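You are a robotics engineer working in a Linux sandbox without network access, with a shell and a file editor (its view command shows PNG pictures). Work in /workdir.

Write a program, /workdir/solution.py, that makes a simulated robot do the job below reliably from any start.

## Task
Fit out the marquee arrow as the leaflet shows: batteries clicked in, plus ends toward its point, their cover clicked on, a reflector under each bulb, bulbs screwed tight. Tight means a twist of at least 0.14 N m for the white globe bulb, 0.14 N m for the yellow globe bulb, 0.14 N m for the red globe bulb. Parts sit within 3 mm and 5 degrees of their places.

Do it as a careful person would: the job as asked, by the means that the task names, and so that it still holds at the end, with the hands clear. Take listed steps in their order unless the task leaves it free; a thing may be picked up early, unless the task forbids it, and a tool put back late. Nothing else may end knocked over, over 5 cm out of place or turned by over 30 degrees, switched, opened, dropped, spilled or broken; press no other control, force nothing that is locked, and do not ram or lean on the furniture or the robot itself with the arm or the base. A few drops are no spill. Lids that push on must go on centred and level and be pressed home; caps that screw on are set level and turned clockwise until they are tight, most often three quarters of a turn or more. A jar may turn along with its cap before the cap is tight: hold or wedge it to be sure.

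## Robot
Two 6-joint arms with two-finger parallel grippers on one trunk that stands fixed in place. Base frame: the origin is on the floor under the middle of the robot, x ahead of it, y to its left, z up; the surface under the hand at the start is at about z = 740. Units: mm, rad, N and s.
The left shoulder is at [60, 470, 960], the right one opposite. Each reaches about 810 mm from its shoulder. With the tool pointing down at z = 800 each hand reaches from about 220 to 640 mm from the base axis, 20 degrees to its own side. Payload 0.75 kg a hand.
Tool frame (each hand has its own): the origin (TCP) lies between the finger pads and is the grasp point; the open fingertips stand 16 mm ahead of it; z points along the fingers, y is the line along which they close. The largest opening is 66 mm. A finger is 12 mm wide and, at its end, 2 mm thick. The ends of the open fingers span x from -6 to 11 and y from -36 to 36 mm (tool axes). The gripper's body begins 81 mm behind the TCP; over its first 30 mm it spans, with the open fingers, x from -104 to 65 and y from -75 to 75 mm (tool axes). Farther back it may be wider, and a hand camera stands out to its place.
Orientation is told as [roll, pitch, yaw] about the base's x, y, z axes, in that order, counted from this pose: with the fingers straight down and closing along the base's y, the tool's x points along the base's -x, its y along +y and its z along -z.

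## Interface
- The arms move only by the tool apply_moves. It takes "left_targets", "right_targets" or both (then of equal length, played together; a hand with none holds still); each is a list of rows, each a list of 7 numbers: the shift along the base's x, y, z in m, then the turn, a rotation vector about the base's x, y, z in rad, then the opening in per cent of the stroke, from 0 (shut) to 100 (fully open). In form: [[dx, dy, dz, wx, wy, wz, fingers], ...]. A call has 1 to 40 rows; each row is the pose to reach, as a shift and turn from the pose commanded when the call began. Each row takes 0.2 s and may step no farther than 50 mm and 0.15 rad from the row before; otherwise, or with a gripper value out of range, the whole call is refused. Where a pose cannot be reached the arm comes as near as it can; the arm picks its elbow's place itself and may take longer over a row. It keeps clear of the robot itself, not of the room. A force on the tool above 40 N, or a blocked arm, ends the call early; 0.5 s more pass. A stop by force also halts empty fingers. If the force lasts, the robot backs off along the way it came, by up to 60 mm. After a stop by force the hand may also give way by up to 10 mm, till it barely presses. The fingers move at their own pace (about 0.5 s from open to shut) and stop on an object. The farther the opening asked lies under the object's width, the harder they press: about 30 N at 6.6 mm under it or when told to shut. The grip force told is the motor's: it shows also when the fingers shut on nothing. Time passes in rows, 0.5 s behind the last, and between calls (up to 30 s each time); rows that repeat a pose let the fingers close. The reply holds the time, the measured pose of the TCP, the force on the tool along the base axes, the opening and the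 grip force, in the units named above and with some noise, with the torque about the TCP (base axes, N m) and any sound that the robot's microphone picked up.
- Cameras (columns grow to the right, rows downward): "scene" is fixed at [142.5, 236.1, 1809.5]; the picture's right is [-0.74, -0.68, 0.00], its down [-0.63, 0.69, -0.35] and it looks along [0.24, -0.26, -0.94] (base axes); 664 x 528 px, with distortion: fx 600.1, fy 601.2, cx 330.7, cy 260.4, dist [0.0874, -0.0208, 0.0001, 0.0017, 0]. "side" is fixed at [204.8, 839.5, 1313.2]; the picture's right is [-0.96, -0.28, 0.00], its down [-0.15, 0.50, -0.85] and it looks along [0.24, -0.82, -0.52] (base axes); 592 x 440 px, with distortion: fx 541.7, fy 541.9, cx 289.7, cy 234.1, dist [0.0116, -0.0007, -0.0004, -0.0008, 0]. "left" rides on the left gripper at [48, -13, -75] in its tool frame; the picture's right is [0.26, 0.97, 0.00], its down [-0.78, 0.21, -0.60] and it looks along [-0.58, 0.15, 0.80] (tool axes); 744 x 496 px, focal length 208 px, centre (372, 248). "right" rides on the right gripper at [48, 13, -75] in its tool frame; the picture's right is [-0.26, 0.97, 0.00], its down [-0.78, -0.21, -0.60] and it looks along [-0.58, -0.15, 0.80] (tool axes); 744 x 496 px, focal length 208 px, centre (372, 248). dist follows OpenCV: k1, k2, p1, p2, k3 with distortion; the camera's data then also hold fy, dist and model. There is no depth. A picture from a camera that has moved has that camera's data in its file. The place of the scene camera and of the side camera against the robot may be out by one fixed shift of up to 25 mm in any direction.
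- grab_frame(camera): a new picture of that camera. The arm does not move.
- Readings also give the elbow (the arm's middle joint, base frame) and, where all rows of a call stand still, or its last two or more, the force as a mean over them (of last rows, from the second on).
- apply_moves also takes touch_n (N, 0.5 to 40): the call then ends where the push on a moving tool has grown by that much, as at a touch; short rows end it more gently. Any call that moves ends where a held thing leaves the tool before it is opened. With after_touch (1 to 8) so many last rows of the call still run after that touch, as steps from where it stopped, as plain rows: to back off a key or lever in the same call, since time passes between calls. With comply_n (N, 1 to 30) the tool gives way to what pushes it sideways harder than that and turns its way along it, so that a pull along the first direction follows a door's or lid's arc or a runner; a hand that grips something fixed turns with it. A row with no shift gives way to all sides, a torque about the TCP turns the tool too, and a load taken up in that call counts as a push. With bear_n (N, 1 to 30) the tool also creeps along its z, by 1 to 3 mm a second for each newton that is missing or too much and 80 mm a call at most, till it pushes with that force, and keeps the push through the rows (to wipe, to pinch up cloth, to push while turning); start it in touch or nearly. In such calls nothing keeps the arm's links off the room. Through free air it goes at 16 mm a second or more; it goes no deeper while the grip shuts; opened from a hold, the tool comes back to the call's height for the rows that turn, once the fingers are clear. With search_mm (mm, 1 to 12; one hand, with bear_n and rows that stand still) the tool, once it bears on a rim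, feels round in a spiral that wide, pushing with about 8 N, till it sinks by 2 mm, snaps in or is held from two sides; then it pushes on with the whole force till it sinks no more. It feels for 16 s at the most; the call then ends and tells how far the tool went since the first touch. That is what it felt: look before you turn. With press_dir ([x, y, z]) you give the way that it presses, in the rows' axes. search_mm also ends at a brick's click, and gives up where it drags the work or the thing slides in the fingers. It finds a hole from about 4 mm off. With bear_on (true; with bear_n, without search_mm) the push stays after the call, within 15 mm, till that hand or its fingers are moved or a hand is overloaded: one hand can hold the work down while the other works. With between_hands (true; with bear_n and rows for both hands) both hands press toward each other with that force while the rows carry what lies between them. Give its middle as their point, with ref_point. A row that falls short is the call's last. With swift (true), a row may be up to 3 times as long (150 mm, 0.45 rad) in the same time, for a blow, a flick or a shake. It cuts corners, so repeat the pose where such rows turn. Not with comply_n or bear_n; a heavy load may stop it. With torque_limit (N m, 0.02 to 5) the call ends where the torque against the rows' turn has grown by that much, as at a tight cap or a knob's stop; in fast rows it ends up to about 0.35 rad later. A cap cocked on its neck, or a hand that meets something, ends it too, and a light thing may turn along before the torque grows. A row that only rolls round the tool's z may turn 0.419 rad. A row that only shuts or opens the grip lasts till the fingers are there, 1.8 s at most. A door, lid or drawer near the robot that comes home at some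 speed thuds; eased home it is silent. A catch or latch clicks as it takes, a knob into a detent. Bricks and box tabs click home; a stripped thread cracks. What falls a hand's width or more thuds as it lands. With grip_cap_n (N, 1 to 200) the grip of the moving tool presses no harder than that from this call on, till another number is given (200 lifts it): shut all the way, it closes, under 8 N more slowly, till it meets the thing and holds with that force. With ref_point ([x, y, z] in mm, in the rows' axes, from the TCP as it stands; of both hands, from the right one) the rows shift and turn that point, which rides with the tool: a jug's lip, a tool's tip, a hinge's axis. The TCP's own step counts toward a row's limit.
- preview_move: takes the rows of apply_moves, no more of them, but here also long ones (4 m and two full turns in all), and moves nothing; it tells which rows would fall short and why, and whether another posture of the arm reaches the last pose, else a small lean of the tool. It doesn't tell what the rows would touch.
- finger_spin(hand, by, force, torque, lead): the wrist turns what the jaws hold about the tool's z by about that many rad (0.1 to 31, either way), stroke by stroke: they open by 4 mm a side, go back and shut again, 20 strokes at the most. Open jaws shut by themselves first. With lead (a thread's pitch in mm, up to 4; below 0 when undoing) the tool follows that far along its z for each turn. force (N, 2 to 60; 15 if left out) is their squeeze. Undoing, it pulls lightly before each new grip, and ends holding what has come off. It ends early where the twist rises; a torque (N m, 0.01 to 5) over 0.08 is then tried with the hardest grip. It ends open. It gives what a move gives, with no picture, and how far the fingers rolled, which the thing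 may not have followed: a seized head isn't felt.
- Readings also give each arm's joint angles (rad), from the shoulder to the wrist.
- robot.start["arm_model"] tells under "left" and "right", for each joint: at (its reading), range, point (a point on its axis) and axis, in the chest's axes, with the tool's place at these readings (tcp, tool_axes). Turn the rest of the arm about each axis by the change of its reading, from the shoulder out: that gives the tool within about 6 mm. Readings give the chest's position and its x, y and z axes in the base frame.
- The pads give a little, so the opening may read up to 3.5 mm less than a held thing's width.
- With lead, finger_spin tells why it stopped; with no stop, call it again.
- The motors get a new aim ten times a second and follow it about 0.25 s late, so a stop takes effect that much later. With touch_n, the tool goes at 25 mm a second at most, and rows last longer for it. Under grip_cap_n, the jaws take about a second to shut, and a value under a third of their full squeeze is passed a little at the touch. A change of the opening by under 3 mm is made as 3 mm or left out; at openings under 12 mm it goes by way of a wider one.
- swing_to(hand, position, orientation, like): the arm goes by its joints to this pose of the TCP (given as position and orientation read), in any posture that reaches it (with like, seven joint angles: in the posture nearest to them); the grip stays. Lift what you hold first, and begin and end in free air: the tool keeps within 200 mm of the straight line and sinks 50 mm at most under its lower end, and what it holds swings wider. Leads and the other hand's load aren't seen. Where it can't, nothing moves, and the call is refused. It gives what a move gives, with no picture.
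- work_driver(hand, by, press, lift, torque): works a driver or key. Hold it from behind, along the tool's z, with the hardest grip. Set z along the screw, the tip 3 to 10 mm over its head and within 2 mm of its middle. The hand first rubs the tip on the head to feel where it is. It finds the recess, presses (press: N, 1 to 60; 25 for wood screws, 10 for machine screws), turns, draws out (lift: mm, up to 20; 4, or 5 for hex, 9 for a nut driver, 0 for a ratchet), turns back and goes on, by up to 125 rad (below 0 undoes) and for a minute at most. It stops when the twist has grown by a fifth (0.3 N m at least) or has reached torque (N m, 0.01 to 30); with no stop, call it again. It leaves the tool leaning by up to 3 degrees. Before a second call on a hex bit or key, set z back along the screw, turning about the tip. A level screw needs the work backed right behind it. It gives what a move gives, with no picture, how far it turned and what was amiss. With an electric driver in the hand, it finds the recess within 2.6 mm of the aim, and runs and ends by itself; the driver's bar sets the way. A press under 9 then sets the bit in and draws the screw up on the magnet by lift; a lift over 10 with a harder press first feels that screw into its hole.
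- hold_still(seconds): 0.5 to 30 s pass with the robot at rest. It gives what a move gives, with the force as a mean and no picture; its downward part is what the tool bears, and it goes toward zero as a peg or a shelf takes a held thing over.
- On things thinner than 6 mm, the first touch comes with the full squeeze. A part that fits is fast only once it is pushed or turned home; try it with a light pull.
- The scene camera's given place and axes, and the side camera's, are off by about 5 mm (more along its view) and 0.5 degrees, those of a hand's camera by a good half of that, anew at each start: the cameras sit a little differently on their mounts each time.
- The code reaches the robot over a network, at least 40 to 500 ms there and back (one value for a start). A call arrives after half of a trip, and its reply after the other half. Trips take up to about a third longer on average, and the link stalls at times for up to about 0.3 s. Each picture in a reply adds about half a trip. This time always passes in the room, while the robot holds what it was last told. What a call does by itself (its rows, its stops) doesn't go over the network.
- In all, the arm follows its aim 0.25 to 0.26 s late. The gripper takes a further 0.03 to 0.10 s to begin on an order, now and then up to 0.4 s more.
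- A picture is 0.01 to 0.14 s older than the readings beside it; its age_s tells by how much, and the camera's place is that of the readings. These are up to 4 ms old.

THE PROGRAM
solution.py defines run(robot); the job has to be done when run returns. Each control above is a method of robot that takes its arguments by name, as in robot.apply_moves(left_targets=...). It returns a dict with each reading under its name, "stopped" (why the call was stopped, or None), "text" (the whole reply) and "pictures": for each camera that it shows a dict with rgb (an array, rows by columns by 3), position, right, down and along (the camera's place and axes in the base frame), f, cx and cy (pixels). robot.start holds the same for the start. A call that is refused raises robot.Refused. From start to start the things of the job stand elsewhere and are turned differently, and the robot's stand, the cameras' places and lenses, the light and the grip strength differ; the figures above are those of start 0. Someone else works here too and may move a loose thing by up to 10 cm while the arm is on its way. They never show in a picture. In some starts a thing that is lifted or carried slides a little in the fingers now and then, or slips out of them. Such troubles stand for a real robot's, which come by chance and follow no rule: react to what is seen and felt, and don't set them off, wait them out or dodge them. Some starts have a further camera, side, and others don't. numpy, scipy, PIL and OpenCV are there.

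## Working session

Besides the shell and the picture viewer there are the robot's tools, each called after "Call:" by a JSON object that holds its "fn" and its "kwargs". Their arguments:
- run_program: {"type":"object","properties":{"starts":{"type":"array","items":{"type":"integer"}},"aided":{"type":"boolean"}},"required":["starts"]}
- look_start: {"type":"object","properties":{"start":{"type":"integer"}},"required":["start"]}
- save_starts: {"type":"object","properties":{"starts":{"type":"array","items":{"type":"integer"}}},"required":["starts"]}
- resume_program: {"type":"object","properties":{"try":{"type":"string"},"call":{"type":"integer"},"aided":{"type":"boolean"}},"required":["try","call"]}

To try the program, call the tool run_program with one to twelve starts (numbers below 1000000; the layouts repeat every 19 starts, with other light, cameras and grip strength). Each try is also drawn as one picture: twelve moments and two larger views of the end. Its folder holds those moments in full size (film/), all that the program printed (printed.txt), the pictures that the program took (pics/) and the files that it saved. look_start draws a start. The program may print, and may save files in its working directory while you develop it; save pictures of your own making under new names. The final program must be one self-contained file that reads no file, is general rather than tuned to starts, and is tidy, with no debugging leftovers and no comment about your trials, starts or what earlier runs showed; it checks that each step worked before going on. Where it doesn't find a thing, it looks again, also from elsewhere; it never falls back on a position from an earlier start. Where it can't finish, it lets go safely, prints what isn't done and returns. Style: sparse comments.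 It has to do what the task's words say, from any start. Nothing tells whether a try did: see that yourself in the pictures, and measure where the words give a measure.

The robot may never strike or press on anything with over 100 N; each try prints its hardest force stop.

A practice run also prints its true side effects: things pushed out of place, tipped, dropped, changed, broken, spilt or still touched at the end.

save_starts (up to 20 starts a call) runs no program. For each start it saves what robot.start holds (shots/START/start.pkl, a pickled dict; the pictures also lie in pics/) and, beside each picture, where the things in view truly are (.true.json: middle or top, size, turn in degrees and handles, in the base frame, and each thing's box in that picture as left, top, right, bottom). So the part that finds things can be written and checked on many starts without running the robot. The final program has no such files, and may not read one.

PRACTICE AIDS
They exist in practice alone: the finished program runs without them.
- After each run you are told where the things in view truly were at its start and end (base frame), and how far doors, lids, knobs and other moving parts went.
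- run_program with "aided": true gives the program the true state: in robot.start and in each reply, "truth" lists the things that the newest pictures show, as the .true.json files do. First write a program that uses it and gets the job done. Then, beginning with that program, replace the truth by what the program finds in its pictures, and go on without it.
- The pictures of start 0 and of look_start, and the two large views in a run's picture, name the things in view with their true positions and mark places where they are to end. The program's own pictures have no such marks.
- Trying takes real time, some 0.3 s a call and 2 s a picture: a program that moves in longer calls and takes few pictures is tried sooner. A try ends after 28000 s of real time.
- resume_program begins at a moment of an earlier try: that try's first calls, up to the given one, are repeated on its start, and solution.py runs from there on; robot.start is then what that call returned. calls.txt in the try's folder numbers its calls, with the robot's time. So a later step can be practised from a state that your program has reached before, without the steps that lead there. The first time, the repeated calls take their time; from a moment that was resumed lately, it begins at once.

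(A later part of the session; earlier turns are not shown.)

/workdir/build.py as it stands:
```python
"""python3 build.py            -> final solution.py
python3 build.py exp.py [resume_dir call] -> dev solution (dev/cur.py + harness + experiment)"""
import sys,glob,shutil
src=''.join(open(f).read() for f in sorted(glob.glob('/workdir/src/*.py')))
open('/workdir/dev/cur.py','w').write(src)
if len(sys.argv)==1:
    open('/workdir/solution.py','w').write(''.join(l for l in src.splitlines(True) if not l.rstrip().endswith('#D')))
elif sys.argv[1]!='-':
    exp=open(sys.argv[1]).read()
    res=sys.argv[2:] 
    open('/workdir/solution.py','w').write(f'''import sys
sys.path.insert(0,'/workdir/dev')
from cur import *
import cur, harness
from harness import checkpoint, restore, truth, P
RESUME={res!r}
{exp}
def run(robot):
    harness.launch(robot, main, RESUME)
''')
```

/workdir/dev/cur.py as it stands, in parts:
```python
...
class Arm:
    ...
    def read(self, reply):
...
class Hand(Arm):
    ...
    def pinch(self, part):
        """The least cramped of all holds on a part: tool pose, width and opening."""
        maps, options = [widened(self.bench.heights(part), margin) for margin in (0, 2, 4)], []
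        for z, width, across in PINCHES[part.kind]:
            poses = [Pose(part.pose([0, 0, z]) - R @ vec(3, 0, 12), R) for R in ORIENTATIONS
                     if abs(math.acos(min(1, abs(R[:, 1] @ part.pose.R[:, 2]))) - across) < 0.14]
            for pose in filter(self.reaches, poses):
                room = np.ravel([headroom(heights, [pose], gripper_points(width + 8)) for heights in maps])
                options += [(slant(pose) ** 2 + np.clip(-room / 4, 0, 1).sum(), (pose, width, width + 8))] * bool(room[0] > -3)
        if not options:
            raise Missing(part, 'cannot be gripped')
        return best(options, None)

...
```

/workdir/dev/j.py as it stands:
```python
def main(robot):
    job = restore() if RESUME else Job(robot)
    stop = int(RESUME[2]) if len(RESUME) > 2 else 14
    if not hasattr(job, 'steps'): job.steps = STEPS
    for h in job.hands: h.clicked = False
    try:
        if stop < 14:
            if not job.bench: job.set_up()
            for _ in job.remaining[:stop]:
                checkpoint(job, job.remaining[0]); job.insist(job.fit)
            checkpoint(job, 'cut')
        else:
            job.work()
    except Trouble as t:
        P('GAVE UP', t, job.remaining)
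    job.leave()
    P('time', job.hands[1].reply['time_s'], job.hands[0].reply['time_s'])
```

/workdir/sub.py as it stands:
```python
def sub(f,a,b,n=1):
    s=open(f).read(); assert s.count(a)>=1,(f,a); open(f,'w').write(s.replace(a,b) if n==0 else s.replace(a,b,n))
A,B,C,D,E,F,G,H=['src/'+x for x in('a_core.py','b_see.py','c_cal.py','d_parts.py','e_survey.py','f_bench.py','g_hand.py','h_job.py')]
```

```bash
cd /workdir && python3 build.py dev/j.py && sed -n 255,420p src/g_hand.py
```

```text
        else:
            self.travel(self.grasp_aside(part)[0].shifted(40 * UP), STROKE)
            self.inspect(part)
        if any(part.near(self.bench.arrow * self.bench.seat(name, n), 8) for name, n in self.bench.fitted
               if name == part.kind or {name, part.kind} <= set(BULBS)):
            raise Missing(part, 'that was seen is fitted already')
        if part.kind != 'cover' and part.near(seat, 6) and (part.kind in BULBS or angle(part.pose.R[:, 2], seat.R[:, 2]) < 0.1):
            self.bench.begun = part.kind, k
            raise Trouble(f'the {part.kind} is in its seat already')
        direct = self.grasp_for(part, seat)
        tool, self.held_width, opening = (direct, kind.width, kind.width + 14) if direct else self.grasp_aside(part)
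        P('grasp', tool.p, 'slant', slant(tool), 'axis in hand', tool.R.T @ part.pose.R[:, 2], bool(direct), self.held_width, opening)  #D
        self.travel(tool.shifted(40 * UP), opening)
        self.move(tool.shifted(8 * UP))
        fit = Fit([self.look()], kind.model, part.pose, [3, 3, 2, 0.02, 0.02, 0.02], (6, 4, 3, 2))
        P('near', fit.pose.p - part.pose.p, fit.score, fit.count)  #D
        if fit.score < 0.45:
            raise Missing(part)
        tool, part.pose = tool.shifted(fit.pose.p - part.pose.p), fit.pose
        self.move(tool, pace=12.0)
        self.settle(tool, 1.3, 6)
        P('settled', self.tool.minus(tool)[:3])  #D
        self.grip(0, kind.squeeze)
        P('gripped', self.width, self.reply[self.name + '_grasp_force'], self.tool.minus(tool)[:3])  #D
        self.bench.loose.remove(part)
        if not self.holds():
            self.grip(opening)
            raise Trouble(f'the fingers missed the {part.kind}')
        self.held = Part(part.kind, self.tool.inv * part.pose)
        if part.kind in BULBS and angle(part.pose.R[:, 2], UP) < 0.5 and not self.bench.racked(part.pose.p):
            self.work_loose()
        else:
            self.move(self.tool.shifted(LIFT * UP))
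        self.see_held(self.look())
        return direct is not None

    def work_loose(self):
        """Twists a bulb to and fro as it rises: outside the rack it stands upright only if its base is wedged."""
        def tray_seen():
            return Fit([self.look()], tray_model(TRAYS['right']), self.bench.trays['right'], [3, 3, 0.5, 1e-3, 1e-3, 0.02]).score

        start, before, turned = self.tool, tray_seen(), 0
        for way in (1, -1) * 8:
            rows = self.helix(way, 3.0) if turned < 20 else []
            turned += TURN_STEP * len(rows)
            stopped = rows and self.follow(rows, force=1.5 * UP)
            P('loosen', turned, self.tool.p, self.torque[2]) if rows else None  #D
            if stopped:
                raise Trouble(stopped)
        self.move(start.shifted(LIFT * UP))
        P('tray', before, tray_seen())  #D
        if before > 0.5 and tray_seen() < 0.4 * before:
            self.move(start, pace=12.0, force=NO_FORCE)
            self.let_go(14)
            raise Trouble('the tray comes up with the bulb')

    # Putting it in or down

    def let_go(self, wider=8):
        opening, self.held = min(self.width + wider, STROKE), None
        self.relax()
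        for _ in range(3):
            self.grip(opening)
            if self.width > opening - 2:
                return
        raise Trouble('the fingers do not open')

    def back_off(self):
        """Rises a little; what does not come along is let go."""
        try:
            self.move(self.tool.shifted(30 * UP))
        except Trouble:
            self.let_go(20)
            self.move(self.tool.shifted(30 * UP))
        if self.width < 4:
            self.held = None

    def layings(self):
        """Tool poses that lay the held part on free ground, the handiest first; and how it then lies."""
        bench, held, opening = self.bench, self.held, self.held_width + 12
        heights = bench.heights()
        free = (widened(heights, 44) + widened(-heights, 44) < 1) & (bench.inside > 40) & (heights < TRAY_FLOOR + 0.5)
        room = np.minimum(distances(heights >= TRAY_RIM + 1), 70)
        tolls = np.linalg.norm(GRID - self.tool.p[:2], axis=-1) - 60 * (heights - TABLE) - 12 * room + np.where(free, 0, np.inf)
        resting = LYING_TILT if held.kind in BULBS else math.pi / 2 * (held.kind == 'battery')
        surface, fingers = held.surface, gripper_points(opening)
        turns = []
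        for R in ORIENTATIONS:
            low = (surface @ R[2]).min()
            fall = max(0, low + 1.5 - (fingers @ R[2] - MARGIN * np.linalg.norm(fingers, axis=1)).min())
            turns.append((2 * abs(angle(R @ held.pose.R[:, 2], UP) - resting) + fall / 10, R, low - fall))
        least = min(turn[0] for turn in turns)
        turns = [turn for turn in turns if turn[0] < least + 0.4]
        while tolls.min() < np.inf:
            spot = GRID[np.unravel_index(np.argmin(tolls), tolls.shape)]
            tolls[np.linalg.norm(GRID - spot, axis=-1) < 50] = np.inf
            poses = [Pose([*(spot - R[:2] @ held.pose.p), bench.ground_at(spot) - low], R) for _, R, low in turns]
            costs = self.rate(poses, heights, opening) + [turn[0] + slant(pose) ** 2 for turn, pose in zip(turns, poses)]
            ways = set()
            for k in np.argsort(costs)[:np.isfinite(costs).sum()]:
                pose = poses[k] * held.pose
                way = heading(pose.R[:, 2]) * (resting > 0)
                if round(way / 0.5) not in ways:
                    ways.add(round(way / 0.5))
                    pose = Pose(pose.p, rot_z(way) @ rot_y(resting)) if held.kind in BULBS else pose
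                    yield poses[k], Part(held.kind, pose, pose.p + UP)

    def put_down(self, seat=None):
        """Lays the held part down, if it can so that it can be taken for its seat even should it roll a little."""
        options = []
        for tool, part in itertools.islice(self.layings(), 40 if seat else 1):
            base, good = part.pose([0, 0, -BULB_LENGTH]), 0
            for roll in (0, 0.2, -0.2) if seat else ():
                if not self.grasp_for(Part(part.kind, part.pose.turned(rot_z(roll), base)), seat):
                    break
                good += 1
            options.append((-good, (tool, part)))
            if good == 3:
                break
        tool, part = best(options, f'there is no room to put the {self.held.kind} down')
        P('put down', tool.p, slant(tool), (tool.R @ self.held.pose.R)[:, 2], len(options), min(cost for cost, _ in options))  #D
        self.travel(tool.shifted(20 * UP))
        self.move(tool, pace=12.0, force=NO_FORCE)
        self.let_go(14)
        self.move(self.tool.shifted(40 * UP))
        self.bench.loose.append(part)

    def placing(self, seat):
        """The tool's best pose for putting the held part in a seat."""
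        heights = self.bench.heights()
        if self.held.kind in BULBS:
            options = [(0, pose) for pose in self.stroke(self.held, seat, heights)[:1]]
        else:
            options = [option for option in zip(*self.placings(self.held, seat, heights)) if option[0] < np.inf]
        if not options:
            raise Awkward(f'the {self.held.kind} cannot be put in as it is held')
        return best(options, None)

    def approach(self, k, tool=None):
        """Brings the held part just over seat k; the seat's pose and the tool's pose for it, as pictures have them."""
        kind, local = KINDS[self.held.kind], self.bench.seat(self.held.kind, k)
        for _ in range(8):
            near, hold = tool is not None, self.held.pose.R[:, 2]
            if near:
                self.move(tool.shifted((kind.rim + 3) * UP), pace=15.0)
            else:
                tool = self.placing(self.bench.arrow * local)
                self.travel(tool.shifted((kind.rim + 14) * UP))
            view = self.look()
            self.see_held(view)
            seat = Pose(self.see_arrow(view)(local.p), self.bench.arrow.R @ local.R)
            tool = min(placements(self.held, seat), key=lambda pose: norm(pose.minus(tool)[3:]))
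            if angle(hold, self.held.pose.R[:, 2]) > 0.12 or not self.reaches(tool, -5):
                self.move(self.tool.shifted(12 * UP))
                tool = None
            elif near:
                return seat, tool
        raise Awkward(f'the {self.held.kind} keeps sliding in the fingers')

    def entries(self, k):
        """Lowers the held part at seat k, again and again round the aim; yields whenever it gets past the rim."""
        kind, tool = KINDS[self.held.kind], None
        for n in range(21):
            beside = rot_z(2.4 * n)[:, 0] * 0.55 * math.sqrt(max(0, n - 2))
            if n % 3 == 0 or not tool:
                seat, tool = self.approach(k, tool)
```

```bash
cd /workdir && cat src/h_job.py
```

```text
# ----------------------------------------------------------------- the job

STEPS = ([('battery', k) for k in range(3)] + [('cover', 0)] + [('reflector', k) for k in range(5)]
         + [(BULBS[k], k) for k in range(4, -1, -1)])
# Views of the arrow for calibration: place on the arrow, height, yaw, lean and roll.
CALIBRATION_VIEWS = [(0, 0, 900, 0, 0.3, 0), (60, -30, 865, 0.9, 0.1, 0.15), (-70, 20, 855, -0.9, 0.15, -0.15),
                     (0, 40, 845, 0.3, 0.55, 0.2), (40, 0, 845, -0.5, 0.4, -0.3), (-30, -30, 835, 0, 0, 0)]
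GREY_RING = np.vstack([segment(a + 22 * out, b + 22 * out, out, 12, None)[0] for a, b, _, out in walls()])


class Job:
    def __init__(self, robot):
        self.robot, self.bench, self.scene_pose = robot, None, None
        self.steps, self.refuted = STEPS, []
        self.hands = [Hand(robot, name) for name in ('left', 'right')]

    @property
    def remaining(self):
        return [step for step in self.steps if not self.bench or step not in self.bench.fitted]

    def scene(self):
        view = View(self.robot.grab_frame(camera='scene')['pictures']['scene'])
        view.pose = self.scene_pose or view.pose
        return view

    def park(self, but=None):
        for hand in self.hands:
            if hand is not but:
                hand.park()

    # Getting to know the table

    def sight(self, finder, complaint):
        """What a finder sees on the table, and in which view: the scene camera's or, failing that, a hand's."""
        self.park()
        for hand in (None, None, *self.hands):
            if hand:
                hand.travel(pointing([290, 50 * hand.side, 1075], 0))
            view = hand.look() if hand else self.scene()
            self.park()
            found = finder(view)
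            if found:
                return found, view
        raise Trouble(complaint)

    def calibrate(self, hand, calibration):
        shoulder, good = hand.chain.base.p, 0
        for k, (u, v, z, yaw, lean, roll) in enumerate(CALIBRATION_VIEWS):
            point = lifted(calibration.arrow(calibration.x)([u, v, 0])[:2], z)
            out = unit((point - shoulder) * [1, 1, 0])
            tool = Pose(point, rot(out * roll) @ pointing(point, heading(out) + yaw, lean).R)
            while hand.chain.span(tool) > hand.SPAN - 5:
                tool = tool.shifted(-10 * out)
            hand.move(tool)
            view = hand.look()
            if k < 3:
                calibration.add_fingers(view)
            good += calibration.add_arrow(view)
        hand.move(hand.tool.shifted(80 * UP))
        hand.park()
        P('calibrated', hand.name, good, len(calibration.fingers))  #D
        return good >= 4

    def set_up(self):
        """Calibrates the hands and the scene camera on the arrow, which has to stay put meanwhile."""
        def arrow_in(view):
            return find_arrow(view, spread=(8, 8, 15, *[0.05 if view.arm else 0.01] * 2, 0.05))

        for _ in range(4):
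            before, first = self.sight(arrow_in, 'the arrow is not found')
            calibration = Calibration(self.hands, before.pose)
            if all(self.calibrate(hand, calibration) for hand in self.hands):
                after, view = self.sight(arrow_in, 'the arrow is not found')
                if first.arm or view.arm or np.abs(view.project(after.pose(RIM)) - view.project(before.pose(RIM))).max() < 1.5:
                    break
        else:
            raise Trouble('the hands cannot be calibrated')
        arrow = calibration.arrow(calibration.x)
        if not view.arm:
            self.scene_pose = arrow * after.pose.inv * view.pose
        trays, _ = self.sight(lambda view: Survey(view, arrow(GREY_RING)).trays(), 'the trays are not found')
        survey = Survey(self.scene(), arrow(GREY_RING))
        self.bench = Bench(arrow, trays, survey.clutter())
        for hand in self.hands:
            hand.bench = self.bench
        P('arrow', state_of(arrow), tb('arrow'))  #D
        self.list_parts(survey)

    def survey(self, view):
        bench = self.bench
        return Survey(view, lifted(GRID[(widened(bench.heights(), 10) == TABLE) & (bench.inside > -40)], TABLE))

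    def sighted(self, survey, name):
        """Parts of a kind in a picture, set on the ground that lies under them."""
        bench, eye = self.bench, survey.view.pose.p
        for score, pose in survey.things(name, (bench.inside > -170) & (bench.ground <= RACK_TOP)):
            def on_ray(z):
                return pose.p + (pose.p - eye) * (z - pose.p[2]) / (pose.p - eye)[2]

            ground = bench.ground_at(pose.p)
            if name in BULBS:
                racked = bench.ground_at(on_ray(IN_RACK)) == RACK_TOP
                pose = Pose(on_ray(IN_RACK if racked else min(ground, RACK_TOP) + KINDS[name].rest))
            else:
                ground = ground if ground != TRAY_RIM else TRAY_FLOOR
                pose = Pose([*on_ray(ground + 9)[:2], ground + KINDS[name].rest], pose.R @ (LYING.R if name == 'battery' else np.eye(3)))
            model = globe_model if name in BULBS else KINDS[name].model
            fit = locate([survey.view], model, [pose], disc(10, 2), [3, 3, 0.5, 0.01, 0.01, 0.08])
            misses = sum(part.kind == name and part.near(pose, 20) for part in self.refuted)
            yield Part(name, fit.pose if fit.score > 0.6 else pose, eye, 0.5 * score + 0.5 * fit.score - 0.15 * misses)

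    def list_parts(self, survey, keep=False):
        """Notes the likeliest places of the parts that are still to be fitted."""
        bench = self.bench
        busy = bool(bench.begun) or any(hand.held for hand in self.hands)
        wanted = [name for name, _ in self.remaining[busy:]]
        seats = list(bench.filled) + [('cover', 0)] * ('battery' in wanted)
        seated = [Part(name, bench.arrow * bench.seat(name, k)) for name, k in seats]
        found = bench.loose * keep + [part for name in set(wanted) for part in self.sighted(survey, name)]
        bench.loose = []
        for part in sorted(found, key=lambda part: -part.score):
            alike = [other for other in seated if other.kind == part.kind or (other.kind, part.kind) == ('reflector', 'white')]
            if (not any(part.in_line(other.pose, 14) for other in alike) and not any(part.near(other.pose, 28) for other in bench.loose)
                    and sum(other.kind == part.kind for other in bench.loose) < wanted.count(part.kind)):
                bench.loose.append(part)
                P('listed', part.kind, part.pose.p.round(), part.score, tb(part.kind, part.pose.p))  #D

    def look_again(self):
        """Finds the arrow, the trays and the loose parts anew."""
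        fit, view = self.sight(lambda view: find_arrow(view, self.bench.filled, (8, 8, 0.3, 0.001, 0.001, 0.05)), 'the arrow is not found')
        P('scene arrow', state_of(fit.pose), fit.score, bool(view.arm), 'had', state_of(self.bench.arrow), tb('arrow'))  #D
        self.bench.arrow = flat(*state_of(fit.pose), ARROW_FOOT)
        survey = self.survey(self.scene() if view.arm else view)
        trays = survey.trays()
        if trays and all(norm(tray.p - self.bench.trays[name].p) < 150 for name, tray in trays.items()):
            P('trays', *[tray.minus(self.bench.trays[name])[[0, 1, 5]] for name, tray in trays.items()])  #D
            self.bench.set_trays(trays)
        self.list_parts(survey)

    def search(self, name):
        """A loose part of a kind; if none is known, it is looked for from the scene camera and the hands."""
        bench = self.bench
        strips = [(hand, y * hand.side) for hand in self.hands[::-1 if name in BULBS else 1] for y in (330, 110, 550)]
        for look in [None, 'scene'] + strips:
            if look == 'scene':
                self.look_again()
            elif look:
                hand, y = look
                self.park(but=hand)
                hand.travel(pointing([430, y, 1030], -hand.side * math.pi / 2), None if hand.held else STROKE)
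                self.list_parts(self.survey(hand.look()), keep=True)
            parts = [part for part in bench.loose if part.kind == name]
            likely = [(self.distance(self.hand_for(part), part) - 2000 * min(part.score, 0.75)
                       - 200 * (bench.ground_at(part.pose.p) == TABLE), part)
                      for part in parts if part.score > (0.48 if name == 'reflector' else 0.65)]
            if likely:
                return best(likely, None)
        return best([(-part.score, part) for part in parts], f'no {name} is found')

    # The work

    @staticmethod
    def distance(hand, part):
        return norm((part.pose.p - hand.chain.base.p)[:2])

    def hand_for(self, part):
        usual = self.hands[part.kind not in ('battery', 'reflector')]
        return min(self.hands, key=lambda hand: (max(self.distance(hand, part), 700), hand is not usual))

    def need(self, name, k, hand=None):
        """Which hand has to reach which point of the arrow, and from how far it can."""
        hand = hand or self.hands[name not in ('battery', 'reflector')]
        return hand, self.bench.seat(name, k).p, 645 if name == 'reflector' else 574

    def next_slide(self, needs):
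        """The hand, its grip and the arrow's poses for a good part of a way to where the arrow is needed."""
        bench, routes, options = self.bench, Routes(self.bench), []
        goals = [bench.serves(routes.states, *need) for need in needs] + [bench.at_home(routes.states, 20, 0.17)]
        for arrows in itertools.islice(routes.toward(goals), 10):
            hand, (_, grip, served) = max(((hand, hand.pull(arrows)) for hand in self.hands), key=lambda option: option[1][0])
            P('pull', hand.name, grip and (grip.p, slant(grip)), len(served), len(arrows) - 1)  #D
            options += [(-len(served), (hand, grip, served))] * bool(served)
            if len(served) > 3 or 0 < len(served) == len(arrows) - 1:
                return hand, grip, served
        return best(options, 'the arrow cannot be slid into reach')

    def arranged(self, needs):
        """Whether the first need is met or, with none, whether the arrow is back in its place."""
        state = state_of(self.bench.arrow)
        return self.bench.serves(state, *needs[0][:2], needs[0][2] + 10) if needs else self.bench.at_home(state, 35, 0.35)

    def arrange(self, needs):
        """Slides the arrow to where it is needed, with a fresh look at the table before and after each slide."""
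        for _ in range(12):
            self.look_again()
            if self.arranged(needs):
                return
            hand, grip, arrows = self.next_slide(needs)
            hand.slide(grip, arrows)
        raise Trouble('the arrow does not get where it is needed')

    def needs(self, hand=None):
        return [self.need(*self.remaining[0], hand)] + [self.need(*step) for step in self.remaining[1:]]

    def fetch(self, name, k):
        """The hand that holds a part for a seat, the right way round."""
        for _ in range(6):
            part = self.search(name)
            hand = self.hand_for(part)
            if not self.arranged(self.needs(hand)):
                self.arrange(self.needs(hand))
                continue
            self.park(but=hand)
            if hand.take(part, k):
                return hand
            hand.put_down(self.bench.arrow * self.bench.seat(name, k))
        raise Trouble(f'the {name} cannot be taken the right way round')

    def fit(self):
        bench, (name, k) = self.bench, self.remaining[0]
        if bench.begun:
            hand = self.need(name, k)[0]
            if not self.arranged(self.needs()):
                self.arrange(self.needs())
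            self.park(but=hand)
        else:
            hand = next((hand for hand in self.hands if hand.held), None) or self.fetch(name, k)
            {'battery': hand.lay_in, 'cover': hand.click_on, 'reflector': hand.set_in}.get(name, hand.start_thread)(k)
        if bench.begun and name == 'battery':
            if not hand.clicked:
                hand.push_home(name, k)
        elif bench.begun:
            if name in BULBS:
                hand.screw_home(name, k)
            hand.check_seat(name, k)
        bench.fitted.add((name, k))
        bench.begun, self.refuted = None, []
        for hand in self.hands:
            hand.clicked = False

    def recover(self, lay_down):
        """Gets the hands clear after a step went wrong, and looks at the table again."""
        for hand in self.hands:
            if hand.held or hand.tool.p[2] < 900:
                hand.back_off()
            if hand.held and (lay_down or not hand.holds()):
                hand.put_down(self.bench.arrow * self.bench.seat(*self.remaining[0]))
        self.look_again()

    def insist(self, action, *arguments):
        last = None
        for attempt in range(9):
            try:
                if last:
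                    self.recover(lay_down=isinstance(last, Awkward) or attempt % 2 == 0)
                return action(*arguments)
            except Trouble as trouble:
                print('Trying again:', trouble)
                P('TROUBLE', trouble)  #D
                checkpoint(self, 'trouble')  #D
                last = trouble
                if isinstance(trouble, Missing):
                    self.refuted.append(trouble.part)
                    if trouble.part.kind in BULBS and attempt > 1:
                        self.steps = sorted(self.steps, key=lambda step: step[0] == trouble.part.kind)
        raise last

    def work(self):
        if not self.bench:
            self.set_up()
        while self.remaining:
            checkpoint(self, self.remaining[0])  #D
            self.insist(self.fit)
        checkpoint(self, 'home')  #D
        self.insist(self.arrange, [])

    def leave(self):
        for hand in self.hands:
            try:
                if hand.held:
                    hand.put_down()
                hand.park()
            except Trouble as trouble:
                print(f'The {hand.name} hand could not be cleared: {trouble}')


def run(robot):
    job = Job(robot)
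    try:
        job.work()
    except Trouble as trouble:
        print(f'Not finished ({trouble}). Not done:', ', '.join(f'{name} {k + 1}' for name, k in job.remaining) or 'the arrow is not back in its place')
    job.leave()
```

```bash
cd /workdir && cat > tmp/e15.py <<'EOF'
from sub import *
sub(G, "bool(room[0] > -3)", "bool(room[0] > -4)")
EOF
python3 -c "import sys; sys.path.insert(0,'/workdir'); exec(open('tmp/e15.py').read())" && python3 build.py dev/j.py
```

```text
(no output)
```

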